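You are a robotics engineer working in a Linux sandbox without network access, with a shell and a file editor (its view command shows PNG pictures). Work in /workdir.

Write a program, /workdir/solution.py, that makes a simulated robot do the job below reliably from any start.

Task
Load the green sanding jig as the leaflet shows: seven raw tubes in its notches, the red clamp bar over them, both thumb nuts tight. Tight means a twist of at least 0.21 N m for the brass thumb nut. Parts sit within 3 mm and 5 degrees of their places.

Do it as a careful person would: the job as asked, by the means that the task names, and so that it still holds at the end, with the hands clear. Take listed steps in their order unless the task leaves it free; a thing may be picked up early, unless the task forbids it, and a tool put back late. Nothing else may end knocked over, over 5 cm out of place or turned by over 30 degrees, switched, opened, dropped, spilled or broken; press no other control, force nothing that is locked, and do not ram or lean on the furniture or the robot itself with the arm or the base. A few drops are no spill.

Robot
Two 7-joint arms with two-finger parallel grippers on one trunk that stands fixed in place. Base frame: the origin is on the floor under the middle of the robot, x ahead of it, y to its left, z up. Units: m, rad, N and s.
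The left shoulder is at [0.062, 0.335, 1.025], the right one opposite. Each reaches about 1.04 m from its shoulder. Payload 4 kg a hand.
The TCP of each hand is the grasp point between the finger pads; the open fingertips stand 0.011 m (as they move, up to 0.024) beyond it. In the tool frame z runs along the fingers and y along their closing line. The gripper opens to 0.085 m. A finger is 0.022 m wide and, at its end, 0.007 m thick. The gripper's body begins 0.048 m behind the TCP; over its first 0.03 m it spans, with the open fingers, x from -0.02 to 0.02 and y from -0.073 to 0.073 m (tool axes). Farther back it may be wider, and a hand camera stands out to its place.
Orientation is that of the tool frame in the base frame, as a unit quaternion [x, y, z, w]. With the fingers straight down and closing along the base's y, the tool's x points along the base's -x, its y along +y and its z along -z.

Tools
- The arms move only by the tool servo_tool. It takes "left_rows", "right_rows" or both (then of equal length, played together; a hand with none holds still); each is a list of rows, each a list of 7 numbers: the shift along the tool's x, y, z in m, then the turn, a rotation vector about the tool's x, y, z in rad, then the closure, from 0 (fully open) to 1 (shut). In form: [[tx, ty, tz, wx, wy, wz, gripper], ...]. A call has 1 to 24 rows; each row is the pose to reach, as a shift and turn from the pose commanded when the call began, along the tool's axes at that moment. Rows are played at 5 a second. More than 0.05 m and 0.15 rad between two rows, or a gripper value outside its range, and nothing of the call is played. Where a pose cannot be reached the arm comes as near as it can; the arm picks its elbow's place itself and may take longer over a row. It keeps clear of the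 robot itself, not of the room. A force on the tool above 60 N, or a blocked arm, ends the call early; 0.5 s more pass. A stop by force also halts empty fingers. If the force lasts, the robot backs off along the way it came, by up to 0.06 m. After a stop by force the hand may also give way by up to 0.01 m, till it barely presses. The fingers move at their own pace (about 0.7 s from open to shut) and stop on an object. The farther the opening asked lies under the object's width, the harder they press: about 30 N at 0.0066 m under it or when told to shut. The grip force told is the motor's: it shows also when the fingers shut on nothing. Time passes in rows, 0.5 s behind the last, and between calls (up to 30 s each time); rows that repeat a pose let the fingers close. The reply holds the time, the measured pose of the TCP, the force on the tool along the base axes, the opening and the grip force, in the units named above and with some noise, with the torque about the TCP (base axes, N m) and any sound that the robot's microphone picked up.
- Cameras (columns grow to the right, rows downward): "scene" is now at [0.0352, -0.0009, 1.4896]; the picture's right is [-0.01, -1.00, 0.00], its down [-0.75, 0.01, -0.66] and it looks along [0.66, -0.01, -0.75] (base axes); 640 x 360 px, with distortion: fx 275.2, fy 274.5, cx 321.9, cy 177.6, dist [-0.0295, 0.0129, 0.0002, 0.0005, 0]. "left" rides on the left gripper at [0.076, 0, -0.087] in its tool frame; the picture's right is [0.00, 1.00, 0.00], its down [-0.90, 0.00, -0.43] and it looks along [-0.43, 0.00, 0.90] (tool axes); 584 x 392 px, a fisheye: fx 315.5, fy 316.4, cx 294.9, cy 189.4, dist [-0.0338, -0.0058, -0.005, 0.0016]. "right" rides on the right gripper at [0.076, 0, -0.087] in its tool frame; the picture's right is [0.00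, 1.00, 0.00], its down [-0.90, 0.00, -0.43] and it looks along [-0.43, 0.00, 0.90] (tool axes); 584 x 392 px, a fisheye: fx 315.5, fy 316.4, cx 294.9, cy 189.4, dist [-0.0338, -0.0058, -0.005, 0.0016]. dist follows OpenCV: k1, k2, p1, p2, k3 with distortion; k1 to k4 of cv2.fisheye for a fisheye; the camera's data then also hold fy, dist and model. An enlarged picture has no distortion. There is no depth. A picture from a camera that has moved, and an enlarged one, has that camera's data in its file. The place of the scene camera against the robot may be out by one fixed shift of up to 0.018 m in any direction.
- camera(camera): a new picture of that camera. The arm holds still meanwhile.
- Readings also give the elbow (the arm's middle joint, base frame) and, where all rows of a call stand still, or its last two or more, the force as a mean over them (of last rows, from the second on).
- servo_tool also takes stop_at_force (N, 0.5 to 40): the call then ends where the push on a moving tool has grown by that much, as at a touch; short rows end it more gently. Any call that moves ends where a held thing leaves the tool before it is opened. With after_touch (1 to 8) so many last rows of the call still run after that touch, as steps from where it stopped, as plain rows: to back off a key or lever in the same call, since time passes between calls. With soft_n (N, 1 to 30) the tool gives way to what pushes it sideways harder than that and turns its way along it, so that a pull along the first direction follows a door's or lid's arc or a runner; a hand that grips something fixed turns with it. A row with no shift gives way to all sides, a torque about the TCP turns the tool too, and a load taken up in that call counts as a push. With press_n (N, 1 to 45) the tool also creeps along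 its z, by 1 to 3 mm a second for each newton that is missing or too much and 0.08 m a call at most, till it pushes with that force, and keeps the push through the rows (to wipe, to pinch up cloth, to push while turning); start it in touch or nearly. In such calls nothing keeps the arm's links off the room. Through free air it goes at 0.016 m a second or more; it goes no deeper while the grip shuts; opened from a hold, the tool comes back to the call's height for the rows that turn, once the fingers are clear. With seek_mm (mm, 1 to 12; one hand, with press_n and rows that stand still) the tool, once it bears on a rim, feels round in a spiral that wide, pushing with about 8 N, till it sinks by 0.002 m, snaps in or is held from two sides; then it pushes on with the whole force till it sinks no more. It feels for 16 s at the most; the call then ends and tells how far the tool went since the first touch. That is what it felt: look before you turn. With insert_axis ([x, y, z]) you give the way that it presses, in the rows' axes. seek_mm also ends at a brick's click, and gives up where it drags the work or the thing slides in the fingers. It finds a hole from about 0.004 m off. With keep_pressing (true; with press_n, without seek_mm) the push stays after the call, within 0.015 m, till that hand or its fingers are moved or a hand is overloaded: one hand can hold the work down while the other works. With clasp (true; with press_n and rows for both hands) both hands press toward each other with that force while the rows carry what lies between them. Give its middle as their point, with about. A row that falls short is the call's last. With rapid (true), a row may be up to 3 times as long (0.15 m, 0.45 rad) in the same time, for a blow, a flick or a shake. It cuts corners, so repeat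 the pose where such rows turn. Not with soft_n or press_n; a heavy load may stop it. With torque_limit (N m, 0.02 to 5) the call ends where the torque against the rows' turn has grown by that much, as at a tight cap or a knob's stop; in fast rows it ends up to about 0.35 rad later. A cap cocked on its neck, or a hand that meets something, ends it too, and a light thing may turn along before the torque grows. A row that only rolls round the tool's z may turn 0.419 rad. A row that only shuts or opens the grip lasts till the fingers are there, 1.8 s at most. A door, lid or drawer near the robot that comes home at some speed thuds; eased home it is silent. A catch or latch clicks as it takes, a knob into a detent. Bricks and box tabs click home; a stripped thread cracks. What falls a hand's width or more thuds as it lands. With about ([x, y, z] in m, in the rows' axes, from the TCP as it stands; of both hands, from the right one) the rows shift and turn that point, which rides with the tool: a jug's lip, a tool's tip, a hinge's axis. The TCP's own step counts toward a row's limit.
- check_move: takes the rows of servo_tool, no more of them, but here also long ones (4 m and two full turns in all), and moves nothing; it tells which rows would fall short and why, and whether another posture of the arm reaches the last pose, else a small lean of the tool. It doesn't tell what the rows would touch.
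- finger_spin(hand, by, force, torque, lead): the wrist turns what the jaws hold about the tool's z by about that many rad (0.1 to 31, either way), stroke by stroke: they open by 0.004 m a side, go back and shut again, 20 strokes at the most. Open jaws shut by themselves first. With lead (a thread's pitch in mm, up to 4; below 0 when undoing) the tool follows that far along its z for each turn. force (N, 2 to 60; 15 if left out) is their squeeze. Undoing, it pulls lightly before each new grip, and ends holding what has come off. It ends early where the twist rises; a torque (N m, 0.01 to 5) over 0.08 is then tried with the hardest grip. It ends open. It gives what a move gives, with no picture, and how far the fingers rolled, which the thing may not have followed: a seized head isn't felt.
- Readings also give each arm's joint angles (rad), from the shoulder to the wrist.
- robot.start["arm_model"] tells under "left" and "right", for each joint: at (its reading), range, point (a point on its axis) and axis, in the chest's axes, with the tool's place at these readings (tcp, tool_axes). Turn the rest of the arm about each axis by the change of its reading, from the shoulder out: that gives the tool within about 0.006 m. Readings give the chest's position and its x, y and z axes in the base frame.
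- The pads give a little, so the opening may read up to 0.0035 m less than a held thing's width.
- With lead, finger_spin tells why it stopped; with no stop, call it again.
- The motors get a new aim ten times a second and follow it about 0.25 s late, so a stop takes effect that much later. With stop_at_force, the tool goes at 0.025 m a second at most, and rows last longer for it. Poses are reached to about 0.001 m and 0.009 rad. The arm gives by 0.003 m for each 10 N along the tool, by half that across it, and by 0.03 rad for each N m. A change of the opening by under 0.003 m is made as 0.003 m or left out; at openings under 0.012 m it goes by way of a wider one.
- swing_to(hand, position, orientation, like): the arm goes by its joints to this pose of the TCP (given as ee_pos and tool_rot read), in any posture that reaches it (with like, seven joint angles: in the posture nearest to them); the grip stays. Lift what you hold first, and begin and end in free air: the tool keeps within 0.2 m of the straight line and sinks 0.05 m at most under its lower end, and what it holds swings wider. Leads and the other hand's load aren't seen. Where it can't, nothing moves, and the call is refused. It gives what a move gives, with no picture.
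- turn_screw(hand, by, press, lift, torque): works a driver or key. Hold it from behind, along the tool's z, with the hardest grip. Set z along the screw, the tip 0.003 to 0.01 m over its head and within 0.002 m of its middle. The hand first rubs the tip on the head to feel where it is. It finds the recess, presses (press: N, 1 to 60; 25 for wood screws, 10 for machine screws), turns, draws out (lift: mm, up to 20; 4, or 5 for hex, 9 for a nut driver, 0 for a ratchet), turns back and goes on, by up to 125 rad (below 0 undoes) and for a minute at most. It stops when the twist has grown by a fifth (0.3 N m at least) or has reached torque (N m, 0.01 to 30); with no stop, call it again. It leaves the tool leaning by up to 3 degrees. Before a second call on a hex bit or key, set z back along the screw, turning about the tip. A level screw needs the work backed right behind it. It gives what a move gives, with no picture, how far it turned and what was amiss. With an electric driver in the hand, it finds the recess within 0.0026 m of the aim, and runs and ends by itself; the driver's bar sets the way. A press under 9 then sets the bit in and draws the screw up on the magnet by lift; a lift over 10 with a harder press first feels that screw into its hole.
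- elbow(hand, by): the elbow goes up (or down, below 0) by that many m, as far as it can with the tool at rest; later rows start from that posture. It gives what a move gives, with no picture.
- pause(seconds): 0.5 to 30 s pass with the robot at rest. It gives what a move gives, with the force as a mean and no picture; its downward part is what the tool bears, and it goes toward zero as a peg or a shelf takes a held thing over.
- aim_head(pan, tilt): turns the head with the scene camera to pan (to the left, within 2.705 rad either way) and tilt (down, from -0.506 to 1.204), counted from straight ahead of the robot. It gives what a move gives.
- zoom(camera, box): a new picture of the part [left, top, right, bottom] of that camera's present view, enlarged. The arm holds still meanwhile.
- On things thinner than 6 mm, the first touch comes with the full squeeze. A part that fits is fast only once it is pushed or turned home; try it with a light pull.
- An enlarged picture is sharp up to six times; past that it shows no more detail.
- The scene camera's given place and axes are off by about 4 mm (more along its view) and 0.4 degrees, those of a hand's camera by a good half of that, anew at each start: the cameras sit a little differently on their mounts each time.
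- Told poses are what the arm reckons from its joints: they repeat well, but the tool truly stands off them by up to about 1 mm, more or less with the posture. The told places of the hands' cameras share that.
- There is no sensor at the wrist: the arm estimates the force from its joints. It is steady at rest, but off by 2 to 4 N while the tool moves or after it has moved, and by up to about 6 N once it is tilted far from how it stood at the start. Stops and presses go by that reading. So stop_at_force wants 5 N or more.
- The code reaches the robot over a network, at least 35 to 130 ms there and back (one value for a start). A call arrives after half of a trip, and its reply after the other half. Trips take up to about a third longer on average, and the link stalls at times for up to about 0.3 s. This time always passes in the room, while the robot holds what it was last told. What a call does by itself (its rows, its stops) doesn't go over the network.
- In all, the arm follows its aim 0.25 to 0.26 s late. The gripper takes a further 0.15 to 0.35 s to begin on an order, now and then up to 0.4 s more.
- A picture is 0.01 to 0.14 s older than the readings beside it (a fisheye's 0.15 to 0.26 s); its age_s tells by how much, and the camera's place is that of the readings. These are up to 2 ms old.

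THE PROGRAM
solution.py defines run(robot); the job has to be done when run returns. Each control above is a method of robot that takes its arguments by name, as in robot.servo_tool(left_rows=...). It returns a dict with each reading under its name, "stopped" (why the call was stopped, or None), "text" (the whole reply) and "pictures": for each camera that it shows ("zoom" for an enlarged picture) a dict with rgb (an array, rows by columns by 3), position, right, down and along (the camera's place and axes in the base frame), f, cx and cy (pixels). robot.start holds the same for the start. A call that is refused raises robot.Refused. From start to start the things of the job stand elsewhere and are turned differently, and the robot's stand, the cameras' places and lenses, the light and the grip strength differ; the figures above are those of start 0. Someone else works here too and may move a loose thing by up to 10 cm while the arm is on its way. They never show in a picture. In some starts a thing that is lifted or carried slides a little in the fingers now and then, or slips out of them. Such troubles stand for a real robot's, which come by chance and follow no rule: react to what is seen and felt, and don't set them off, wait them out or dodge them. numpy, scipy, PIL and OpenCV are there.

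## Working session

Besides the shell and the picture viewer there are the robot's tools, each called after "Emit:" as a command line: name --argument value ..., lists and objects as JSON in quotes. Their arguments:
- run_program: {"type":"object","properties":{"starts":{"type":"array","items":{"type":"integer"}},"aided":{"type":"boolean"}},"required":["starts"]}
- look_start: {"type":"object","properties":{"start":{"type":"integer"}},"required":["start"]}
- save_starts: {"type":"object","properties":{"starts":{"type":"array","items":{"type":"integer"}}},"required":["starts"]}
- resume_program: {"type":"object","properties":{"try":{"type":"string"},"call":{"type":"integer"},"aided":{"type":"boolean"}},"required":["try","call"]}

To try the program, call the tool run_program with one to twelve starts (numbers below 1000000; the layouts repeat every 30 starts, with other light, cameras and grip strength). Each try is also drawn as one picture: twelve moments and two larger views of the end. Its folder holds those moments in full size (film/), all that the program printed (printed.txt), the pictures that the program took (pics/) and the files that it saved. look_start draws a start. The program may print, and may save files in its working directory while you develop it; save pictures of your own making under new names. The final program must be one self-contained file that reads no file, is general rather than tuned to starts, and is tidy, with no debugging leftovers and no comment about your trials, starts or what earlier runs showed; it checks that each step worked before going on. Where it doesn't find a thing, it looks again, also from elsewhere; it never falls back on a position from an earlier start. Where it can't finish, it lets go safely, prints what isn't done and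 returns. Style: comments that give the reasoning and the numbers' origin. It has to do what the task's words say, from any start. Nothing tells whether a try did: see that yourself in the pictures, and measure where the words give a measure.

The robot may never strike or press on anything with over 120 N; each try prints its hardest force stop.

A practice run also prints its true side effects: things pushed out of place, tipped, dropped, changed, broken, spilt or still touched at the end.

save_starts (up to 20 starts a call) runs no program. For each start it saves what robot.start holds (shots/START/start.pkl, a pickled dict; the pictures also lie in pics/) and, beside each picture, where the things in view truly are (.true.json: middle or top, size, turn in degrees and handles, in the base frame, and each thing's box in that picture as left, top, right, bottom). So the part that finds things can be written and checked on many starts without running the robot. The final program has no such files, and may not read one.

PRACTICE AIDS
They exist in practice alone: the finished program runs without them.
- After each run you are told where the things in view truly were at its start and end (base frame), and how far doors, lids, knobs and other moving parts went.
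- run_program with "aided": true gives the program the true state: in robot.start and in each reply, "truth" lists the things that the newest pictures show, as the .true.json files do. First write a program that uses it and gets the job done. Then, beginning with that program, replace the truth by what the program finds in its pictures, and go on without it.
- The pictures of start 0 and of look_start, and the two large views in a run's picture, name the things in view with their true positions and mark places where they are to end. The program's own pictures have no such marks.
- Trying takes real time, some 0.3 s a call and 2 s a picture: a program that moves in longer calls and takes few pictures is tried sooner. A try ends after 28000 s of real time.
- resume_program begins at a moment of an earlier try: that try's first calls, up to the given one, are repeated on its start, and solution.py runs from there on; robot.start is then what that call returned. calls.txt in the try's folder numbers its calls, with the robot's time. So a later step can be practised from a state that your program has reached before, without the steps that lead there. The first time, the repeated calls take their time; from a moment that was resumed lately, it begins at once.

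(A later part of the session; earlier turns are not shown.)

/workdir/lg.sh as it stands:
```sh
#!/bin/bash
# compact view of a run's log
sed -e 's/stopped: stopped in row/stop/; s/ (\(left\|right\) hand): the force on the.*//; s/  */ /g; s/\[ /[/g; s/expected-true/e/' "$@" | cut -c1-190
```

Emit:
run_program --starts '[4,5,6,7,8,9,10,11,12,13,14,15]' --aided true

```text
start 4: the program ran to its end; ended at 398 s after 214 calls; force stops 0; side effects: none; picture: runs/023_start4/film.png
truly, at the start (base frame, m): raw tube middle [0.674, -0.325, 0.762], turned -2.0 degrees; raw tube middle [0.674, -0.294, 0.762], turned -2.0 degrees; raw tube middle [0.675, -0.263, 0.762], turned -2.0 degrees; raw tube middle [0.676, -0.232, 0.762], turned -2.0 degrees; raw tube middle [0.677, -0.201, 0.762], turned -2.0 degrees; raw tube middle [0.678, -0.17, 0.762], turned -2.0 degrees; raw tube middle [0.678, -0.139, 0.762], turned -2.0 degrees; red clamp bar middle [0.75, 0.342, 0.746], turned 3.0 degrees; brass thumb nut middle [0.683, 0.253, 0.748], turned 118.0 degrees; brass thumb nut middle [0.799, 0.226, 0.748], turned 114.0 degrees
truly, at the end (base frame, m): raw tube middle [0.685, -0.056, 0.768], turned 0.0 degrees; raw tube middle [0.686, -0.028, 0.768], turned 0.0 degrees; raw tube middle [0.685, 0.001, 0.768], turned 0.0 degrees; raw tube middle [0.685, 0.028, 0.768], turned 0.0 degrees; raw tube middle [0.685, 0.057, 0.768], turned 0.0 degrees; raw tube middle [0.685, 0.085, 0.768], turned 0.0 degrees; raw tube middle [0.685, 0.113, 0.768], turned 0.0 degrees; red clamp bar middle [0.575, 0.028, 0.78], turned -90.0 degrees; brass thumb nut middle [0.575, 0.141, 0.802], turned 95.0 degrees; brass thumb nut middle [0.575, -0.085, 0.802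], turned 69.0 degrees; long wooden cradle middle [0.676, -0.232, 0.751], turned -2.0 degrees

start 5: the program ran to its end; ended at 396 s after 215 calls; force stops 0; side effects: none; picture: runs/023_start5/film.png
truly, at the start (base frame, m): raw tube middle [0.677, -0.373, 0.762], turned -2.0 degrees; raw tube middle [0.678, -0.342, 0.762], turned -2.0 degrees; raw tube middle [0.679, -0.311, 0.762], turned -2.0 degrees; raw tube middle [0.68, -0.28, 0.762], turned -2.0 degrees; raw tube middle [0.681, -0.249, 0.762], turned -2.0 degrees; raw tube middle [0.682, -0.218, 0.762], turned -2.0 degrees; raw tube middle [0.683, -0.187, 0.762], turned -2.0 degrees; red clamp bar middle [0.645, 0.151, 0.746], turned -3.0 degrees; brass thumb nut middle [0.756, 0.234, 0.748], turned 6.0 degrees; brass thumb nut middle [0.547, 0.23, 0.748], turned -175.0 degrees; long wooden cradle middle [0.68, -0.28, 0.751], turned -2.0 degrees; leaflet middle [0.919, -0.022, 0.885], turned -90.0 degrees
truly, at the end (base frame, m): raw tube middle [0.686, -0.106, 0.768], turned 0.0 degrees; raw tube middle [0.686, -0.078, 0.768], turned 0.0 degrees; raw tube middle [0.685, -0.05, 0.768], turned 0.0 degrees; raw tube middle [0.686, -0.021, 0.768], turned 0.0 degrees; raw tube middle [0.686, 0.006, 0.768], turned 0.0 degrees; raw tube middle [0.684, 0.034, 0.768], turned 0.0 degrees; raw tube middle [0.685, 0.062, 0.768], turned 0.0 degrees; red clamp bar middle [0.575, -0.022, 0.781], turned -90.0 degrees; brass thumb nut middle [0.575, -0.135, 0.802], turned -37.0 degrees; brass thumb nut middle [0.575, 0.091, 0.802], turned -175.0 degrees; long wooden cradle middle [0.68, -0.28, 0.751], turned -2.0 degrees

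start 6: the program ran to its end; ended at 413 s after 218 calls; force stops 0; side effects: none; picture: runs/023_start6/film.png
truly, at the start (base frame, m): raw tube middle [0.685, -0.323, 0.762], turned 0.0 degrees; raw tube middle [0.685, -0.292, 0.762], turned 0.0 degrees; raw tube middle [0.685, -0.261, 0.762], turned 0.0 degrees; raw tube middle [0.685, -0.23, 0.762], turned 0.0 degrees; raw tube middle [0.712, -0.356, 0.746], turned 178.0 degrees; raw tube middle [0.685, -0.168, 0.762], turned 0.0 degrees; raw tube middle [0.634, 0.07, 0.759], turned -103.0 degrees; red clamp bar middle [0.614, 0.227, 0.746], turned 27.0 degrees; brass thumb nut middle [0.785, 0.244, 0.748], turned -134.0 degrees; brass thumb nut middle [0.578, 0.331, 0.748], turned 83.0 degrees; long wooden cradle middle [0.685, -0.23, 0.751], turned 0.0 degrees
truly, at the end (base frame, m): raw tube middle [0.686, -0.028, 0.768], turned 0.0 degrees; raw tube middle [0.685, 0.001, 0.768], turned 0.0 degrees; raw tube middle [0.686, 0.028, 0.768], turned 0.0 degrees; raw tube middle [0.685, 0.056, 0.768], turned 0.0 degrees; raw tube middle [0.686, -0.056, 0.768], turned 180.0 degrees; raw tube middle [0.686, 0.084, 0.768], turned 0.0 degrees; raw tube middle [0.686, 0.113, 0.768], turned 0.0 degrees; red clamp bar middle [0.575, 0.028, 0.78], turned -90.0 degrees; brass thumb nut middle [0.575, 0.141, 0.802], turned -156.0 degrees; brass thumb nut middle [0.575, -0.085, 0.802], turned -55.0 degrees; long wooden cradle middle [0.685, -0.23, 0.751], turned 0.0 degrees

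start 7: the program ran to its end; ended at 408 s after 215 calls; force stops 0; side effects: none; picture: runs/023_start7/film.png
truly, at the start (base frame, m): raw tube middle [0.671, -0.372, 0.762], turned -2.0 degrees; raw tube middle [0.672, -0.341, 0.762], turned -2.0 degrees; raw tube middle [0.674, -0.31, 0.762], turned -2.0 degrees; raw tube middle [0.675, -0.279, 0.762], turned -2.0 degrees; raw tube middle [0.676, -0.248, 0.762], turned -2.0 degrees; raw tube middle [0.677, -0.217, 0.762], turned -2.0 degrees; raw tube middle [0.678, -0.186, 0.762], turned -2.0 degrees; red clamp bar middle [0.701, 0.18, 0.746], turned 4.0 degrees; brass thumb nut middle [0.635, 0.29, 0.748], turned 102.0 degrees; brass thumb nut middle [0.53, 0.249, 0.748], turned -154.0 degrees; long wooden cradle middle [0.675, -0.279, 0.751], turned -2.0 degrees
truly, at the end (base frame, m): raw tube middle [0.686, -0.107, 0.768], turned 0.0 degrees; raw tube middle [0.686, -0.078, 0.768], turned 0.0 degrees; raw tube middle [0.686, -0.051, 0.768], turned 0.0 degrees; raw tube middle [0.686, -0.022, 0.768], turned 0.0 degrees; raw tube middle [0.686, 0.005, 0.768], turned 0.0 degrees; raw tube middle [0.685, 0.033, 0.768], turned 0.0 degrees; raw tube middle [0.685, 0.062, 0.768], turned 0.0 degrees; red clamp bar middle [0.575, -0.021, 0.78], turned -90.0 degrees; brass thumb nut middle [0.575, -0.135, 0.802], turned 33.0 degrees; brass thumb nut middle [0.575, 0.091, 0.802], turned -177.0 degrees; long wooden cradle middle [0.675, -0.279, 0.751], turned -2.0 degrees

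start 8: the program ran to its end; ended at 406 s after 214 calls; force stops 0; side effects: none; picture: runs/023_start8/film.png
truly, at the start (base frame, m): raw tube middle [0.685, -0.273, 0.762], turned 0.0 degrees; raw tube middle [0.685, -0.242, 0.762], turned 0.0 degrees; raw tube middle [0.685, -0.211, 0.762], turned 0.0 degrees; raw tube middle [0.685, -0.18, 0.762], turned 0.0 degrees; raw tube middle [0.685, -0.149, 0.762], turned 0.0 degrees; raw tube middle [0.685, -0.118, 0.762], turned 0.0 degrees; raw tube middle [0.685, -0.087, 0.762], turned 0.0 degrees; red clamp bar middle [0.67, 0.25, 0.746], turned -1.0 degrees; brass thumb nut middle [0.613, 0.325, 0.748], turned 67.0 degrees; brass thumb nut middle [0.704, 0.325, 0.748], turned -91.0 degrees; long wooden cradle middle [0.685, -0.18, 0.751], turned 0.0 degrees
truly, at the end (base frame, m): raw tube middle [0.685, -0.006, 0.768], turned 0.0 degrees; raw tube middle [0.684, 0.023, 0.768], turned 0.0 degrees; raw tube middle [0.684, 0.05, 0.768], turned 0.0 degrees; raw tube middle [0.685, 0.079, 0.768], turned 0.0 degrees; raw tube middle [0.685, 0.107, 0.768], turned 0.0 degrees; raw tube middle [0.685, 0.135, 0.768], turned 0.0 degrees; raw tube middle [0.684, 0.163, 0.768], turned 0.0 degrees; red clamp bar middle [0.575, 0.079, 0.78], turned -90.0 degrees; brass thumb nut middle [0.575, 0.191, 0.802], turned 46.0 degrees; brass thumb nut middle [0.575, -0.035, 0.802], turned -136.0 degrees; long wooden cradle middle [0.685, -0.18, 0.751], turned 0.0 degrees

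start 9: the program ran to its end; ended at 400 s after 214 calls; force stops 0; side effects: none; picture: runs/023_start9/film.png
truly, at the start (base frame, m): raw tube middle [0.675, -0.271, 0.762], turned -1.0 degrees; raw tube middle [0.676, -0.24, 0.762], turned -1.0 degrees; raw tube middle [0.677, -0.209, 0.762], turned -1.0 degrees; raw tube middle [0.72, 0.132, 0.757], turned 62.0 degrees; raw tube middle [0.678, -0.147, 0.762], turned -1.0 degrees; raw tube middle [0.679, -0.116, 0.762], turned -1.0 degrees; raw tube middle [0.679, -0.085, 0.762], turned -1.0 degrees; red clamp bar middle [0.675, 0.258, 0.746], turned -2.0 degrees; brass thumb nut middle [0.644, 0.351, 0.748], turned -169.0 degrees; brass thumb nut middle [0.788, 0.321, 0.748], turned -68.0 degrees; long wooden cradle middle [0.677, -0.178, 0.751], turned -1.0 degrees; leaflet middle [0.919, 0.078, 0.885], turned -90.0 degrees
truly, at the end (base frame, m): raw tube middle [0.684, -0.006, 0.768], turned 0.0 degrees; raw tube middle [0.686, 0.022, 0.768], turned 0.0 degrees; raw tube middle [0.684, 0.05, 0.768], turned 0.0 degrees; raw tube middle [0.684, 0.163, 0.768], turned 0.0 degrees; raw tube middle [0.685, 0.078, 0.768], turned 0.0 degrees; raw tube middle [0.685, 0.106, 0.768], turned 0.0 degrees; raw tube middle [0.685, 0.135, 0.768], turned 0.0 degrees; red clamp bar middle [0.576, 0.078, 0.781], turned -90.0 degrees; brass thumb nut middle [0.575, 0.191, 0.802], turned 169.0 degrees; brass thumb nut middle [0.575, -0.035, 0.802], turned -115.0 degrees; long wooden cradle middle [0.677, -0.179, 0.751], turned -1.0 degrees

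start 10: the program ran to its end; ended at 410 s after 217 calls; force stops 0; side effects: none; picture: runs/023_start10/film.png
truly, at the start (base frame, m): raw tube middle [0.679, -0.334, 0.762], turned 3.0 degrees; raw tube middle [0.677, -0.303, 0.762], turned 3.0 degrees; raw tube middle [0.676, -0.272, 0.762], turned 3.0 degrees; raw tube middle [0.758, -0.237, 0.762], turned 2.0 degrees; raw tube middle [0.673, -0.21, 0.762], turned 3.0 degrees; raw tube middle [0.671, -0.179, 0.762], turned 3.0 degrees; raw tube middle [0.646, 0.018, 0.756], turned 82.0 degrees; red clamp bar middle [0.639, 0.232, 0.746], turned -8.0 degrees; brass thumb nut middle [0.714, 0.308, 0.748], turned -6.0 degrees; brass thumb nut middle [0.789, 0.299, 0.748], turned -153.0 degrees; long wooden cradle middle [0.674, -0.241, 0.751], turned 3.0 degrees; leaflet middle [0.919, 0.028, 0.885], turned -90.0 degrees
truly, at the end (base frame, m): raw tube middle [0.686, -0.028, 0.768], turned 0.0 degrees; raw tube middle [0.686, 0.0, 0.768], turned 0.0 degrees; raw tube middle [0.686, 0.029, 0.768], turned 0.0 degrees; raw tube middle [0.686, -0.056, 0.768], turned 0.0 degrees; raw tube middle [0.685, 0.057, 0.768], turned 0.0 degrees; raw tube middle [0.686, 0.084, 0.768], turned 0.0 degrees; raw tube middle [0.685, 0.113, 0.768], turned 180.0 degrees; red clamp bar middle [0.575, 0.028, 0.78], turned -90.0 degrees; brass thumb nut middle [0.575, 0.141, 0.802], turned -29.0 degrees; brass thumb nut middle [0.575, -0.085, 0.802], turned 163.0 degrees; long wooden cradle middle [0.674, -0.241, 0.751], turned 3.0 degrees

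start 11: the program ran to its end; ended at 404 s after 213 calls; force stops 0; side effects: none; picture: runs/023_start11/film.png
truly, at the start (base frame, m): raw tube middle [0.685, -0.273, 0.762], turned 0.0 degrees; raw tube middle [0.685, -0.242, 0.762], turned 0.0 degrees; raw tube middle [0.685, -0.211, 0.762], turned 0.0 degrees; raw tube middle [0.645, -0.149, 0.762], turned 180.0 degrees; raw tube middle [0.733, 0.164, 0.758], turned -74.0 degrees; raw tube middle [0.685, -0.118, 0.762], turned 0.0 degrees; raw tube middle [0.685, -0.087, 0.762], turned 0.0 degrees; red clamp bar middle [0.618, 0.262, 0.746], turned -17.0 degrees; brass thumb nut middle [0.562, 0.348, 0.748], turned -9.0 degrees; brass thumb nut middle [0.721, 0.352, 0.748], turned 100.0 degrees; long wooden cradle middle [0.685, -0.18, 0.751], turned 0.0 degrees; leaflet middle [0.919, 0.078, 0.885], turned -90.0 degrees
truly, at the end (base frame, m): raw tube middle [0.686, -0.006, 0.768], turned 0.0 degrees; raw tube middle [0.685, 0.022, 0.768], turned 0.0 degrees; raw tube middle [0.685, 0.051, 0.768], turned 0.0 degrees; raw tube middle [0.684, 0.078, 0.768], turned 180.0 degrees; raw tube middle [0.686, 0.163, 0.768], turned 0.0 degrees; raw tube middle [0.685, 0.107, 0.768], turned 0.0 degrees; raw tube middle [0.685, 0.134, 0.768], turned 0.0 degrees; red clamp bar middle [0.576, 0.079, 0.78], turned -90.0 degrees; brass thumb nut middle [0.575, 0.191, 0.802], turned -32.0 degrees; brass thumb nut middle [0.575, -0.035, 0.802], turned 57.0 degrees; long wooden cradle middle [0.685, -0.18, 0.751], turned 0.0 degrees

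start 12: the program ran to its end; ended at 421 s after 214 calls; force stops 0; side effects: none; picture: runs/023_start12/film.png
truly, at the start (base frame, m): raw tube middle [0.676, -0.236, 0.762], turned 2.0 degrees; raw tube middle [0.675, -0.205, 0.762], turned 2.0 degrees; raw tube middle [0.674, -0.174, 0.762], turned 2.0 degrees; raw tube middle [0.672, -0.143, 0.762], turned 2.0 degrees; raw tube middle [0.671, -0.112, 0.762], turned 2.0 degrees; raw tube middle [0.67, -0.081, 0.762], turned 2.0 degrees; raw tube middle [0.739, 0.18, 0.759], turned -60.0 degrees; red clamp bar middle [0.757, 0.311, 0.746], turned 0.0 degrees; brass thumb nut middle [0.649, 0.425, 0.748], turned -64.0 degrees; brass thumb nut middle [0.835, 0.371, 0.748], turned 141.0 degrees; long wooden cradle middle [0.672, -0.143, 0.751], turned 2.0 degrees
truly, at the end (base frame, m): raw tube middle [0.735, 0.044, 0.768], turned 0.0 degrees; raw tube middle [0.736, 0.072, 0.768], turned 0.0 degrees; raw tube middle [0.735, 0.101, 0.768], turned 0.0 degrees; raw tube middle [0.735, 0.128, 0.768], turned 0.0 degrees; raw tube middle [0.735, 0.156, 0.768], turned 0.0 degrees; raw tube middle [0.735, 0.184, 0.768], turned 0.0 degrees; raw tube middle [0.735, 0.212, 0.768], turned 0.0 degrees; red clamp bar middle [0.625, 0.127, 0.78], turned -90.0 degrees; brass thumb nut middle [0.625, 0.015, 0.802], turned -178.0 degrees; brass thumb nut middle [0.625, 0.241, 0.802], turned 140.0 degrees; long wooden cradle middle [0.672, -0.143, 0.751], turned 2.0 degrees

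start 13: the program ran to its end; ended at 409 s after 219 calls; force stops 0; side effects: none; picture: runs/023_start13/film.png
truly, at the start (base frame, m): raw tube middle [0.685, -0.323, 0.762], turned 0.0 degrees; raw tube middle [0.685, -0.292, 0.762], turned 0.0 degrees; raw tube middle [0.685, -0.261, 0.762], turned 0.0 degrees; raw tube middle [0.685, -0.23, 0.762], turned 0.0 degrees; raw tube middle [0.685, -0.199, 0.762], turned 0.0 degrees; raw tube middle [0.685, -0.168, 0.762], turned 0.0 degrees; raw tube middle [0.65, 0.098, 0.757], turned 74.0 degrees; red clamp bar middle [0.654, 0.196, 0.746], turned -178.0 degrees; brass thumb nut middle [0.793, 0.277, 0.748], turned 116.0 degrees; brass thumb nut middle [0.725, 0.31, 0.748], turned -32.0 degrees; long wooden cradle middle [0.685, -0.23, 0.751], turned 0.0 degrees
truly, at the end (base frame, m): raw tube middle [0.685, -0.056, 0.768], turned 0.0 degrees; raw tube middle [0.685, -0.028, 0.768], turned 0.0 degrees; raw tube middle [0.685, 0.0, 0.768], turned 0.0 degrees; raw tube middle [0.685, 0.028, 0.768], turned 0.0 degrees; raw tube middle [0.686, 0.057, 0.768], turned 0.0 degrees; raw tube middle [0.684, 0.085, 0.768], turned 0.0 degrees; raw tube middle [0.685, 0.112, 0.768], turned -180.0 degrees; red clamp bar middle [0.575, 0.028, 0.781], turned 90.0 degrees; brass thumb nut middle [0.575, -0.085, 0.802], turned 71.0 degrees; brass thumb nut middle [0.575, 0.141, 0.802], turned -55.0 degrees; long wooden cradle middle [0.685, -0.23, 0.751], turned 0.0 degrees

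start 14: the program ran to its end; ended at 416 s after 217 calls; force stops 0; side effects: none; picture: runs/023_start14/film.png
truly, at the start (base frame, m): raw tube middle [0.717, -0.38, 0.762], turned -2.0 degrees; raw tube middle [0.718, -0.349, 0.762], turned -2.0 degrees; raw tube middle [0.719, -0.318, 0.762], turned -2.0 degrees; raw tube middle [0.72, -0.287, 0.762], turned -2.0 degrees; raw tube middle [0.677, 0.017, 0.757], turned 114.0 degrees; raw tube middle [0.722, -0.225, 0.762], turned -2.0 degrees; raw tube middle [0.723, -0.194, 0.762], turned -2.0 degrees; red clamp bar middle [0.743, 0.153, 0.746], turned 1.0 degrees; brass thumb nut middle [0.639, 0.258, 0.748], turned 176.0 degrees; brass thumb nut middle [0.735, 0.234, 0.748], turned 164.0 degrees; long wooden cradle middle [0.72, -0.287, 0.751], turned -2.0 degrees
truly, at the end (base frame, m): raw tube middle [0.734, -0.106, 0.768], turned 0.0 degrees; raw tube middle [0.734, -0.077, 0.768], turned 0.0 degrees; raw tube middle [0.734, -0.05, 0.768], turned 0.0 degrees; raw tube middle [0.735, -0.022, 0.768], turned 0.0 degrees; raw tube middle [0.736, 0.063, 0.768], turned 180.0 degrees; raw tube middle [0.735, 0.006, 0.768], turned 0.0 degrees; raw tube middle [0.735, 0.035, 0.768], turned 0.0 degrees; red clamp bar middle [0.625, -0.022, 0.78], turned -90.0 degrees; brass thumb nut middle [0.625, -0.135, 0.802], turned 109.0 degrees; brass thumb nut middle [0.625, 0.091, 0.802], turned 141.0 degrees; long wooden cradle middle [0.72, -0.287, 0.751], turned -2.0 degrees
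nut: the arm fell short; looking again

start 15: the program ran to its end; ended at 396 s after 214 calls; force stops 0; side effects: none; picture: runs/023_start15/film.png
truly, at the start (base frame, m): raw tube middle [0.628, -0.327, 0.762], turned 1.0 degrees; raw tube middle [0.628, -0.296, 0.762], turned 1.0 degrees; raw tube middle [0.628, -0.265, 0.762], turned 1.0 degrees; raw tube middle [0.627, -0.234, 0.762], turned 1.0 degrees; raw tube middle [0.627, -0.203, 0.762], turned 1.0 degrees; raw tube middle [0.627, -0.172, 0.762], turned 1.0 degrees; raw tube middle [0.626, -0.141, 0.762], turned 1.0 degrees; red clamp bar middle [0.687, 0.23, 0.746], turned -16.0 degrees; brass thumb nut middle [0.74, 0.337, 0.748], turned -44.0 degrees; brass thumb nut middle [0.549, 0.311, 0.748], turned -66.0 degrees; long wooden cradle middle [0.627, -0.234, 0.751], turned 1.0 degrees; leaflet middle [0.919, 0.028, 0.885], turned -90.0 degrees
truly, at the end (base frame, m): raw tube middle [0.685, -0.056, 0.768], turned 0.0 degrees; raw tube middle [0.685, -0.027, 0.768], turned 0.0 degrees; raw tube middle [0.685, 0.0, 0.768], turned 0.0 degrees; raw tube middle [0.686, 0.029, 0.768], turned 0.0 degrees; raw tube middle [0.685, 0.056, 0.768], turned 0.0 degrees; raw tube middle [0.685, 0.085, 0.768], turned 0.0 degrees; raw tube middle [0.685, 0.113, 0.768], turned 0.0 degrees; red clamp bar middle [0.575, 0.027, 0.78], turned -90.0 degrees; brass thumb nut middle [0.575, -0.085, 0.802], turned -90.0 degrees; brass thumb nut middle [0.575, 0.141, 0.802], turned -92.0 degrees; long wooden cradle middle [0.627, -0.234, 0.751], turned 1.0 degrees
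```

```bash
cd /workdir; for s in 4 5 6 7 8 9 10 11 12 13 14 15; do echo "== $s $(head -1 runs/023_start$s/log.txt | tr -s ' ')"; ./lg.sh runs/023_start$s/log.txt | grep "MOVED\|SLIDE\|looking\|Not\|sound"; done
```

```text
== 4 jig [685. 28. 740.] [ 6. -8.8 -0.4] [ 1.1 0.4 -0.3] [-0.4 1.4 3.6] t 63
 [67] SLIDE tube [0.4 1.1 17.3 0. ] -> [-0.3 1.2 18.5 2. ] z 99
 [69] SLIDE tube [-0.4 0.6 18.9 2. ] -> [-0.2 1.2 18.7 0. ] z 46
 [170] SLIDE bar [33. 1.1 27.9 0. ] -> [32.9 1.5 28.2 3. ] z 105
 [171] SLIDE bar [32.9 1.5 28.2 3. ] -> [32.9 1.7 27.6 6. ] z 105
 [173] SLIDE bar [33.2 1.2 27.6 6. ] -> [33.2 1.1 28.2 3. ] z 66
== 5 jig [685. -22. 740.] [-6.8 -7.1 0.8] [ 0.1 -1.5 -0.5] [-0.3 0.1 -1.8] t 63
 [67] SLIDE tube [0.3 0.4 17.4 0. ] -> [-0.8 0.8 17.9 3. ] z 101
 [69] SLIDE tube [0.1 1. 17.7 3. ] -> [-0.4 -0. 17.1 0. ] z 45
 [170] SLIDE bar [-0.7 -1. 19.6 0. ] -> [-1.3 -0.7 22.4 0. ] z 101
== 6 jig [685. 28. 740.] [ 2.2 -8.8 -4.5] [-0.4 1.3 -1.6] [ 0. -0.3 -2.2] t 62
 [86] SLIDE tube [-0.6 -0. 19.8 1. ] -> [-0.7 0.1 19.5 7. ] z 101
== 7 jig [685. -22. 740.] [ 6.8 18.3 5.6] [-0.3 1.3 1.2] [-0.9 -0.8 3.9] t 64
== 8 jig [685. 78. 740.] [-9.1 14.5 2.7] [ 1.5 0.1 -3.1] [-0.1 -0. -1. ] t 64
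 [118] SLIDE tube [0. -0.1 17.4 0. ] -> [-0.2 -0.2 17.5 3. ] z 100
 [120] SLIDE tube [-0.1 -0.1 17.8 3. ] -> [-0.1 0.1 17.5 0. ] z 45
 [135] SLIDE tube [-0.1 -0.5 17.8 0. ] -> [-0.3 0.2 17.8 2. ] z 101
 [137] SLIDE tube [-0.5 0.5 18.6 2. ] -> [-0.3 0.2 18. 0. ] z 46
== 9 jig [685. 78. 740.] [ 1.4 -16.9 -3.1] [-0.2 0.2 -0.7] [1.3 0.9 0.9] t 64
== 10 jig [685. 28. 740.] [-0.9 -7.9 -0.8] [-0.5 0.6 -3. ] [ 0.3 -0.2 -1.3] t 63
 [86] SLIDE tube [59. -0.4 29.8 1. ] -> [59.1 -0.1 29.3 15. ] z 104
 [155] SLIDE tube [20.6 0.6 19.4 4. ] -> [20.3 0.8 18.8 0. ] z 100
== 11 jig [685. 78. 740.] [ 0.7 -8.6 0.5] [1.1 1.2 0.8] [-0. 1.1 -0.3] t 62
== 12 jig [735. 128. 740.] [-8.4 11.2 -3.9] [-0.3 0.5 0.5] [-0. -0.6 0.5] t 63
 [117] SLIDE tube [0. -0.6 17.3 0. ] -> [-0.5 -0.6 17.3 7. ] z 99
== 13 jig [685. 28. 740.] [14.6 -7.1 -0.5] [-0.1 -0.3 1.7] [-0.1 0.1 -1.5] t 62
== 14 jig [735. -22. 740.] [15.2 5.1 -0.7] [ 0.2 0.2 -0.6] [ 0.2 0.3 -1.3] t 63
nut: the arm fell short; looking again
== 15 jig [685. 28. 740.] [-7.3 8.8 0.5] [-0.3 -0.1 1.1] [0.5 0.4 0.5] t 63
 [188] SLIDE nut [0.9 -0.3 18.4 8. ] -> [0.5 0.2 17.2 1. ] z 105
 [205] SLIDE nut [0.3 0.4 18. 6. ] -> [0.2 0.1 18.7 3. ] z 106
 [206] SLIDE nut [0.2 0.1 18.7 3. ] -> [0.6 0.1 18.6 1. ] z 106
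```

```bash
cd /workdir
./lg.sh runs/023_start14/log.txt | grep -B5 -A3 "fell short"; ./lg.sh runs/023_start4/log.txt | grep -A8 "located bar"; for s in 4 5 6 7 8 9 10 11 12 13 14 15; do grep -c "moved \['[^']*', " runs/023_start$s/log.txt; done | xargs; grep -h "survey" runs/023_start*/log.txt | sed 's/.*survey \([a-z]*\).*/\1/' | sort | uniq -c;  grep -h "survey" runs/023_start*/log.txt | sed 's/.*seated \[\([^]]*\)\].*/\1/' | xargs -n1 | sort -n | tail -12 | xargs
```

```text
[179] t 330 survey ctttttttbnn seated [1.2 1.5 1.5 1.2 1.2 1.2 1.4 1.3] moved ['bar[-110. 0. 40. -90. 0.]']
 located nut[-2.2 255.5 8. 0. 0. ] err [-2.2 -0.5 -0. ] h0 t0 -> ('[-1.2 -0.6 -0. ] h0 t0', 'sup 0.90', 'p0')
 [184] left along 0 tilt 0.00 beyond 17.5 open 46 h -0 roll 0.0 -> nut[-110. 113. 62. -22.5 0. ] roll 0.0 via 0
 [189] carried gap 28.1 e [-1. 0. 0.] h0 t0
 [190] stop 13
nut: the arm fell short; looking again
[198] t 380 survey ctttttttbnn seated [1.5 1.4 1.4 1.3 1.1 1.4 1.3 1.4 1.9] moved ['nut[-110. 113. 62. 141. 0.]']
 located nut[-98.3 279.2 8. 0. 0. ] err [-2.3 -0.8 -0. ] h0 t0 -> ('[-1.1 -1. -0. ] h0 t0', 'sup 0.90', 'p0')
 [204] left along 0 tilt 0.30 beyond 19.5 open 46 h 23 roll 0.0 -> nut[-110. -113. 62. -45. 0.] roll 0.0 via 0
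 located bar[64.7 314.8 6. 2.8 0. ] err [-0.3 0.8 0. ] h-4 t0 -> ('[-0.2 1.3 0. ] h-4 t0', 'sup 0.92', 'p0')
 [165] left along -34 tilt 0.15 beyond 23.2 open 35 h 3 roll 0.1 -> bar[-110. 0. 40.3 -90. -0. ] roll 0.0 via 0
 [170] SLIDE bar [33. 1.1 27.9 0. ] -> [32.9 1.5 28.2 3. ] z 105
 [171] SLIDE bar [32.9 1.5 28.2 3. ] -> [32.9 1.7 27.6 6. ] z 105
 [171] carried gap 24.4 e [0. -1. -1.] h-0 t6
 [173] SLIDE bar [33.2 1.2 27.6 6. ] -> [33.2 1.1 28.2 3. ] z 66
 [173] stop 10
 put e [0. 0. 0.3] h-0 t0
[179] t 332 survey ctttttttbnn seated [1.9 1.5 2.9 2.6 2.6 1. 0.8 0.9] moved ['bar[-110. 0. 40. -90. 0.]']
0 0 0 0 0 0 0 0 0 0 0 0
    132 ctttttttbnn
3.3 3.3 3.4 3.4 3.4 3.4 3.4 3.5 3.5 3.5 3.5 3.6
```

Emit:
run_program --starts '[16,17,18,19,20,22,23,24,25,26,27,29]' --aided true

```text
start 16: the program ran to its end; ended at 434 s after 217 calls; force stops 0; side effects: none; picture: runs/024_start16/film.png
truly, at the start (base frame, m): raw tube middle [0.763, -0.307, 0.746], turned 4.0 degrees; raw tube middle [0.675, -0.251, 0.762], turned 1.0 degrees; raw tube middle [0.674, -0.22, 0.762], turned 1.0 degrees; raw tube middle [0.673, -0.189, 0.762], turned 1.0 degrees; raw tube middle [0.672, -0.158, 0.762], turned 1.0 degrees; raw tube middle [0.672, -0.127, 0.762], turned 1.0 degrees; raw tube middle [0.671, -0.096, 0.762], turned 1.0 degrees; red clamp bar middle [0.629, 0.291, 0.746], turned -3.0 degrees; brass thumb nut middle [0.664, 0.349, 0.748], turned 99.0 degrees; brass thumb nut middle [0.544, 0.376, 0.748], turned 58.0 degrees; long wooden cradle middle [0.673, -0.189, 0.751], turned 1.0 degrees
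truly, at the end (base frame, m): raw tube middle [0.686, -0.006, 0.768], turned 0.0 degrees; raw tube middle [0.686, 0.022, 0.768], turned 0.0 degrees; raw tube middle [0.686, 0.051, 0.768], turned 0.0 degrees; raw tube middle [0.685, 0.079, 0.768], turned 0.0 degrees; raw tube middle [0.686, 0.106, 0.768], turned 0.0 degrees; raw tube middle [0.686, 0.135, 0.768], turned 0.0 degrees; raw tube middle [0.685, 0.162, 0.768], turned 0.0 degrees; red clamp bar middle [0.575, 0.077, 0.78], turned -90.0 degrees; brass thumb nut middle [0.575, 0.191, 0.802], turned 77.0 degrees; brass thumb nut middle [0.575, -0.035, 0.802], turned -82.0 degrees; long wooden cradle middle [0.673, -0.19, 0.751], turned 1.0 degrees

start 17: the program ran to its end; ended at 399 s after 214 calls; force stops 0; side effects: none; picture: runs/024_start17/film.png
truly, at the start (base frame, m): raw tube middle [0.663, -0.327, 0.762], turned -2.0 degrees; raw tube middle [0.664, -0.296, 0.762], turned -2.0 degrees; raw tube middle [0.67, 0.002, 0.756], turned 48.0 degrees; raw tube middle [0.666, -0.234, 0.762], turned -2.0 degrees; raw tube middle [0.667, -0.203, 0.762], turned -2.0 degrees; raw tube middle [0.668, -0.172, 0.762], turned -2.0 degrees; raw tube middle [0.669, -0.141, 0.762], turned -2.0 degrees; red clamp bar middle [0.705, 0.202, 0.746], turned -1.0 degrees; brass thumb nut middle [0.67, 0.29, 0.748], turned 23.0 degrees; brass thumb nut middle [0.724, 0.344, 0.748], turned 147.0 degrees; long wooden cradle middle [0.666, -0.234, 0.751], turned -2.0 degrees
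truly, at the end (base frame, m): raw tube middle [0.685, -0.056, 0.768], turned 0.0 degrees; raw tube middle [0.684, -0.027, 0.768], turned 0.0 degrees; raw tube middle [0.685, 0.112, 0.768], turned 0.0 degrees; raw tube middle [0.685, 0.0, 0.768], turned 0.0 degrees; raw tube middle [0.685, 0.029, 0.768], turned 0.0 degrees; raw tube middle [0.685, 0.056, 0.768], turned 0.0 degrees; raw tube middle [0.685, 0.084, 0.768], turned 0.0 degrees; red clamp bar middle [0.575, 0.029, 0.78], turned -90.0 degrees; brass thumb nut middle [0.575, 0.141, 0.802], turned -1.0 degrees; brass thumb nut middle [0.575, -0.085, 0.802], turned 101.0 degrees; long wooden cradle middle [0.666, -0.234, 0.751], turned -2.0 degrees

start 18: the program ran to its end; ended at 409 s after 214 calls; force stops 0; side effects: none; picture: runs/024_start18/film.png
truly, at the start (base frame, m): raw tube middle [0.686, -0.33, 0.762], turned 2.0 degrees; raw tube middle [0.685, -0.299, 0.762], turned 2.0 degrees; raw tube middle [0.684, -0.268, 0.762], turned 2.0 degrees; raw tube middle [0.682, -0.237, 0.762], turned 2.0 degrees; raw tube middle [0.681, -0.206, 0.762], turned 2.0 degrees; raw tube middle [0.65, 0.098, 0.757], turned -46.0 degrees; raw tube middle [0.636, -0.147, 0.762], turned -177.0 degrees; red clamp bar middle [0.651, 0.199, 0.746], turned 1.0 degrees; brass thumb nut middle [0.693, 0.255, 0.748], turned -115.0 degrees; brass thumb nut middle [0.608, 0.252, 0.748], turned 122.0 degrees; long wooden cradle middle [0.682, -0.237, 0.751], turned 2.0 degrees
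truly, at the end (base frame, m): raw tube middle [0.685, -0.056, 0.768], turned 0.0 degrees; raw tube middle [0.685, -0.028, 0.768], turned 0.0 degrees; raw tube middle [0.685, 0.0, 0.768], turned 0.0 degrees; raw tube middle [0.685, 0.028, 0.768], turned 0.0 degrees; raw tube middle [0.685, 0.057, 0.768], turned 0.0 degrees; raw tube middle [0.685, 0.113, 0.768], turned 0.0 degrees; raw tube middle [0.684, 0.084, 0.768], turned 180.0 degrees; red clamp bar middle [0.575, 0.028, 0.78], turned -90.0 degrees; brass thumb nut middle [0.575, -0.085, 0.802], turned -159.0 degrees; brass thumb nut middle [0.575, 0.141, 0.802], turned 100.0 degrees; long wooden cradle middle [0.682, -0.237, 0.751], turned 3.0 degrees

start 19: the program ran to its end; ended at 409 s after 217 calls; force stops 0; side effects: none; picture: runs/024_start19/film.png
truly, at the start (base frame, m): raw tube middle [0.677, -0.284, 0.762], turned -2.0 degrees; raw tube middle [0.679, -0.253, 0.762], turned -2.0 degrees; raw tube middle [0.68, -0.222, 0.762], turned -2.0 degrees; raw tube middle [0.681, -0.191, 0.762], turned -2.0 degrees; raw tube middle [0.635, 0.154, 0.759], turned 76.0 degrees; raw tube middle [0.684, -0.129, 0.762], turned -2.0 degrees; raw tube middle [0.685, -0.098, 0.762], turned -2.0 degrees; red clamp bar middle [0.652, 0.287, 0.746], turned -11.0 degrees; brass thumb nut middle [0.66, 0.392, 0.748], turned 158.0 degrees; brass thumb nut middle [0.552, 0.359, 0.748], turned 142.0 degrees; long wooden cradle middle [0.681, -0.191, 0.751], turned -2.0 degrees
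truly, at the end (base frame, m): raw tube middle [0.685, -0.006, 0.768], turned 0.0 degrees; raw tube middle [0.684, 0.022, 0.768], turned 0.0 degrees; raw tube middle [0.685, 0.051, 0.768], turned 0.0 degrees; raw tube middle [0.685, 0.078, 0.768], turned 0.0 degrees; raw tube middle [0.685, 0.162, 0.768], turned 180.0 degrees; raw tube middle [0.684, 0.107, 0.768], turned 0.0 degrees; raw tube middle [0.685, 0.135, 0.768], turned 0.0 degrees; red clamp bar middle [0.575, 0.077, 0.78], turned -90.0 degrees; brass thumb nut middle [0.575, -0.035, 0.802], turned 113.0 degrees; brass thumb nut middle [0.575, 0.191, 0.802], turned -150.0 degrees; long wooden cradle middle [0.681, -0.191, 0.751], turned -2.0 degrees

start 20: the program ran to its end; ended at 409 s after 214 calls; force stops 0; side effects: none; picture: runs/024_start20/film.png
truly, at the start (base frame, m): raw tube middle [0.716, -0.29, 0.762], turned -1.0 degrees; raw tube middle [0.716, -0.259, 0.762], turned -1.0 degrees; raw tube middle [0.717, -0.228, 0.762], turned -1.0 degrees; raw tube middle [0.718, -0.197, 0.762], turned -1.0 degrees; raw tube middle [0.718, -0.166, 0.762], turned -1.0 degrees; raw tube middle [0.74, 0.081, 0.756], turned 52.0 degrees; raw tube middle [0.72, -0.104, 0.762], turned -1.0 degrees; red clamp bar middle [0.715, 0.278, 0.746], turned 0.0 degrees; brass thumb nut middle [0.793, 0.371, 0.748], turned 87.0 degrees; brass thumb nut middle [0.658, 0.361, 0.748], turned -107.0 degrees
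truly, at the end (base frame, m): raw tube middle [0.734, -0.006, 0.768], turned 0.0 degrees; raw tube middle [0.735, 0.022, 0.768], turned 0.0 degrees; raw tube middle [0.735, 0.051, 0.768], turned 0.0 degrees; raw tube middle [0.735, 0.078, 0.768], turned 0.0 degrees; raw tube middle [0.735, 0.106, 0.768], turned 0.0 degrees; raw tube middle [0.736, 0.162, 0.768], turned 0.0 degrees; raw tube middle [0.735, 0.135, 0.768], turned 0.0 degrees; red clamp bar middle [0.626, 0.077, 0.781], turned -90.0 degrees; brass thumb nut middle [0.625, 0.191, 0.802], turned 64.0 degrees; brass thumb nut middle [0.625, -0.035, 0.802], turned -129.0 degrees

start 22: the program ran to its end; ended at 409 s after 214 calls; force stops 0; side effects: none; picture: runs/024_start22/film.png
truly, at the start (base frame, m): raw tube middle [0.699, -0.284, 0.762], turned -4.0 degrees; raw tube middle [0.701, -0.253, 0.762], turned -4.0 degrees; raw tube middle [0.704, -0.222, 0.762], turned -4.0 degrees; raw tube middle [0.706, -0.191, 0.762], turned -4.0 degrees; raw tube middle [0.708, -0.16, 0.762], turned -4.0 degrees; raw tube middle [0.71, -0.129, 0.762], turned -4.0 degrees; raw tube middle [0.713, -0.098, 0.762], turned -4.0 degrees; red clamp bar middle [0.688, 0.237, 0.746], turned -173.0 degrees; brass thumb nut middle [0.59, 0.314, 0.748], turned -150.0 degrees; brass thumb nut middle [0.831, 0.344, 0.748], turned -107.0 degrees; long wooden cradle middle [0.706, -0.191, 0.751], turned -4.0 degrees
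truly, at the end (base frame, m): raw tube middle [0.735, -0.006, 0.768], turned 0.0 degrees; raw tube middle [0.735, 0.022, 0.768], turned 0.0 degrees; raw tube middle [0.735, 0.05, 0.768], turned 0.0 degrees; raw tube middle [0.736, 0.078, 0.768], turned 0.0 degrees; raw tube middle [0.736, 0.107, 0.768], turned 0.0 degrees; raw tube middle [0.735, 0.134, 0.768], turned 0.0 degrees; raw tube middle [0.735, 0.163, 0.768], turned 0.0 degrees; red clamp bar middle [0.625, 0.078, 0.78], turned 90.0 degrees; brass thumb nut middle [0.625, 0.191, 0.802], turned -172.0 degrees; brass thumb nut middle [0.625, -0.035, 0.802], turned -128.0 degrees; long wooden cradle middle [0.706, -0.191, 0.751], turned -4.0 degrees

start 23: the program ran to its end; ended at 482 s after 252 calls; force stops 0; side effects: none; picture: runs/024_start23/film.png
truly, at the start (base frame, m): raw tube middle [0.672, -0.375, 0.762], turned -1.0 degrees; raw tube middle [0.672, -0.344, 0.762], turned -1.0 degrees; raw tube middle [0.673, -0.313, 0.762], turned -1.0 degrees; raw tube middle [0.674, -0.282, 0.762], turned -1.0 degrees; raw tube middle [0.674, -0.251, 0.762], turned -1.0 degrees; raw tube middle [0.77, -0.017, 0.756], turned -91.0 degrees; raw tube middle [0.635, 0.069, 0.757], turned 120.0 degrees; red clamp bar middle [0.637, 0.172, 0.746], turned -4.0 degrees; brass thumb nut middle [0.662, 0.263, 0.748], turned 133.0 degrees; brass thumb nut middle [0.837, 0.239, 0.748], turned -22.0 degrees; long wooden cradle middle [0.674, -0.282, 0.751], turned -1.0 degrees
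truly, at the end (base frame, m): raw tube middle [0.685, -0.106, 0.768], turned 0.0 degrees; raw tube middle [0.684, -0.078, 0.768], turned 0.0 degrees; raw tube middle [0.685, -0.049, 0.768], turned 0.0 degrees; raw tube middle [0.686, -0.022, 0.768], turned 0.0 degrees; raw tube middle [0.684, 0.007, 0.768], turned 0.0 degrees; raw tube middle [0.686, 0.035, 0.768], turned 180.0 degrees; raw tube middle [0.686, 0.062, 0.768], turned 0.0 degrees; red clamp bar middle [0.575, -0.022, 0.78], turned -90.0 degrees; brass thumb nut middle [0.575, 0.091, 0.802], turned 112.0 degrees; brass thumb nut middle [0.575, -0.135, 0.802], turned -90.0 degrees; long wooden cradle middle [0.674, -0.282, 0.751], turned -1.0 degrees

start 24: the program ran to its end; ended at 416 s after 214 calls; force stops 0; side effects: none; picture: runs/024_start24/film.png
truly, at the start (base frame, m): raw tube middle [0.662, -0.438, 0.762], turned -2.0 degrees; raw tube middle [0.663, -0.407, 0.762], turned -2.0 degrees; raw tube middle [0.664, -0.376, 0.762], turned -2.0 degrees; raw tube middle [0.666, -0.345, 0.762], turned -2.0 degrees; raw tube middle [0.667, -0.314, 0.762], turned -2.0 degrees; raw tube middle [0.668, -0.283, 0.762], turned -2.0 degrees; raw tube middle [0.682, -0.221, 0.746], turned 2.0 degrees; red clamp bar middle [0.647, 0.094, 0.746], turned 1.0 degrees; brass thumb nut middle [0.728, 0.222, 0.748], turned 67.0 degrees; brass thumb nut middle [0.833, 0.17, 0.748], turned -2.0 degrees; long wooden cradle middle [0.666, -0.345, 0.751], turned -2.0 degrees
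truly, at the end (base frame, m): raw tube middle [0.684, -0.128, 0.768], turned 0.0 degrees; raw tube middle [0.685, -0.1, 0.768], turned 0.0 degrees; raw tube middle [0.685, -0.072, 0.768], turned 0.0 degrees; raw tube middle [0.685, -0.044, 0.768], turned 0.0 degrees; raw tube middle [0.685, -0.015, 0.768], turned 0.0 degrees; raw tube middle [0.685, 0.013, 0.768], turned 0.0 degrees; raw tube middle [0.685, -0.155, 0.768], turned 0.0 degrees; red clamp bar middle [0.575, -0.073, 0.78], turned -90.0 degrees; brass thumb nut middle [0.575, -0.185, 0.802], turned 30.0 degrees; brass thumb nut middle [0.575, 0.041, 0.802], turned -23.0 degrees; long wooden cradle middle [0.666, -0.346, 0.751], turned -2.0 degrees

start 25: the program ran to its end; ended at 391 s after 213 calls; force stops 0; side effects: none; picture: runs/024_start25/film.png
truly, at the start (base frame, m): raw tube middle [0.666, -0.371, 0.762], turned 0.0 degrees; raw tube middle [0.666, -0.34, 0.762], turned 0.0 degrees; raw tube middle [0.666, -0.309, 0.762], turned 0.0 degrees; raw tube middle [0.666, -0.278, 0.762], turned 0.0 degrees; raw tube middle [0.666, -0.247, 0.762], turned 0.0 degrees; raw tube middle [0.665, -0.216, 0.762], turned 0.0 degrees; raw tube middle [0.727, 0.056, 0.757], turned -71.0 degrees; red clamp bar middle [0.694, 0.153, 0.746], turned -5.0 degrees; brass thumb nut middle [0.62, 0.271, 0.748], turned 71.0 degrees; brass thumb nut middle [0.753, 0.218, 0.748], turned -95.0 degrees; long wooden cradle middle [0.666, -0.278, 0.751], turned 0.0 degrees
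truly, at the end (base frame, m): raw tube middle [0.684, -0.106, 0.768], turned 0.0 degrees; raw tube middle [0.685, -0.077, 0.768], turned 0.0 degrees; raw tube middle [0.685, -0.05, 0.768], turned 0.0 degrees; raw tube middle [0.685, -0.022, 0.768], turned 0.0 degrees; raw tube middle [0.685, 0.007, 0.768], turned 0.0 degrees; raw tube middle [0.684, 0.035, 0.768], turned 0.0 degrees; raw tube middle [0.685, 0.062, 0.768], turned 0.0 degrees; red clamp bar middle [0.575, -0.022, 0.78], turned -90.0 degrees; brass thumb nut middle [0.575, -0.135, 0.802], turned 49.0 degrees; brass thumb nut middle [0.575, 0.091, 0.802], turned -120.0 degrees; long wooden cradle middle [0.666, -0.278, 0.751], turned 0.0 degrees

start 26: the program ran to its end; ended at 436 s after 227 calls; force stops 0; side effects: none; picture: runs/024_start26/film.png
truly, at the start (base frame, m): raw tube middle [0.708, -0.231, 0.762], turned -4.0 degrees; raw tube middle [0.711, -0.2, 0.762], turned -4.0 degrees; raw tube middle [0.713, -0.169, 0.762], turned -4.0 degrees; raw tube middle [0.715, -0.138, 0.762], turned -4.0 degrees; raw tube middle [0.718, -0.107, 0.762], turned -4.0 degrees; raw tube middle [0.643, 0.242, 0.756], turned -56.0 degrees; raw tube middle [0.722, -0.045, 0.762], turned -4.0 degrees; red clamp bar middle [0.721, 0.341, 0.746], turned -2.0 degrees; brass thumb nut middle [0.78, 0.404, 0.748], turned -61.0 degrees; brass thumb nut middle [0.663, 0.422, 0.748], turned -29.0 degrees; long wooden cradle middle [0.715, -0.138, 0.751], turned -4.0 degrees
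truly, at the end (base frame, m): raw tube middle [0.735, 0.044, 0.768], turned 0.0 degrees; raw tube middle [0.735, 0.072, 0.768], turned 0.0 degrees; raw tube middle [0.736, 0.101, 0.768], turned 0.0 degrees; raw tube middle [0.735, 0.128, 0.768], turned 0.0 degrees; raw tube middle [0.735, 0.156, 0.768], turned 0.0 degrees; raw tube middle [0.736, 0.213, 0.768], turned 0.0 degrees; raw tube middle [0.735, 0.184, 0.768], turned 0.0 degrees; red clamp bar middle [0.625, 0.128, 0.78], turned -90.0 degrees; brass thumb nut middle [0.625, 0.241, 0.802], turned -61.0 degrees; brass thumb nut middle [0.625, 0.015, 0.802], turned -32.0 degrees
bar: stopped in row 9 (left hand): the force on the tool changed by as much as was asked; the commanded pose now lies on the row's line, as far along as the tool got; looking again

start 27: the program ran to its end; ended at 414 s after 217 calls; force stops 0; side effects: none; picture: runs/024_start27/film.png
truly, at the start (base frame, m): raw tube middle [0.685, -0.323, 0.762], turned 0.0 degrees; raw tube middle [0.738, -0.359, 0.746], turned -1.0 degrees; raw tube middle [0.685, -0.261, 0.762], turned 0.0 degrees; raw tube middle [0.685, -0.23, 0.762], turned 0.0 degrees; raw tube middle [0.685, -0.199, 0.762], turned 0.0 degrees; raw tube middle [0.685, -0.168, 0.762], turned 0.0 degrees; raw tube middle [0.685, -0.137, 0.762], turned 0.0 degrees; red clamp bar middle [0.662, 0.331, 0.746], turned 8.0 degrees; brass thumb nut middle [0.76, 0.223, 0.748], turned 35.0 degrees; brass thumb nut middle [0.574, 0.221, 0.748], turned -84.0 degrees; long wooden cradle middle [0.685, -0.23, 0.751], turned 0.0 degrees
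truly, at the end (base frame, m): raw tube middle [0.684, 0.112, 0.768], turned 0.0 degrees; raw tube middle [0.684, -0.056, 0.768], turned 0.0 degrees; raw tube middle [0.685, -0.028, 0.768], turned 0.0 degrees; raw tube middle [0.684, 0.0, 0.768], turned 0.0 degrees; raw tube middle [0.686, 0.028, 0.768], turned 0.0 degrees; raw tube middle [0.685, 0.056, 0.768], turned 0.0 degrees; raw tube middle [0.685, 0.084, 0.768], turned 0.0 degrees; red clamp bar middle [0.575, 0.028, 0.78], turned -90.0 degrees; brass thumb nut middle [0.575, -0.085, 0.802], turned -9.0 degrees; brass thumb nut middle [0.575, 0.141, 0.802], turned -84.0 degrees; long wooden cradle middle [0.685, -0.23, 0.751], turned 0.0 degrees

start 29: the program ran to its end; ended at 447 s after 235 calls; force stops 0; side effects: none; picture: runs/024_start29/film.png
truly, at the start (base frame, m): raw tube middle [0.671, -0.228, 0.762], turned 1.0 degrees; raw tube middle [0.647, -0.019, 0.746], turned 1.0 degrees; raw tube middle [0.67, -0.166, 0.762], turned 1.0 degrees; raw tube middle [0.669, -0.135, 0.762], turned 1.0 degrees; raw tube middle [0.669, -0.104, 0.762], turned 1.0 degrees; raw tube middle [0.668, -0.073, 0.762], turned 1.0 degrees; raw tube middle [0.627, 0.182, 0.759], turned -102.0 degrees; red clamp bar middle [0.675, 0.308, 0.746], turned -2.0 degrees; brass thumb nut middle [0.644, 0.401, 0.748], turned -141.0 degrees; brass thumb nut middle [0.731, 0.422, 0.748], turned 173.0 degrees; long wooden cradle middle [0.669, -0.135, 0.751], turned 1.0 degrees
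truly, at the end (base frame, m): raw tube middle [0.686, 0.128, 0.768], turned 0.0 degrees; raw tube middle [0.684, 0.044, 0.768], turned 0.0 degrees; raw tube middle [0.685, 0.072, 0.768], turned 0.0 degrees; raw tube middle [0.686, 0.1, 0.768], turned 0.0 degrees; raw tube middle [0.684, 0.157, 0.768], turned 0.0 degrees; raw tube middle [0.685, 0.185, 0.768], turned 0.0 degrees; raw tube middle [0.686, 0.212, 0.768], turned 0.0 degrees; red clamp bar middle [0.576, 0.128, 0.78], turned -90.0 degrees; brass thumb nut middle [0.575, 0.241, 0.802], turned -140.0 degrees; brass thumb nut middle [0.575, 0.015, 0.802], turned 145.0 degrees
```

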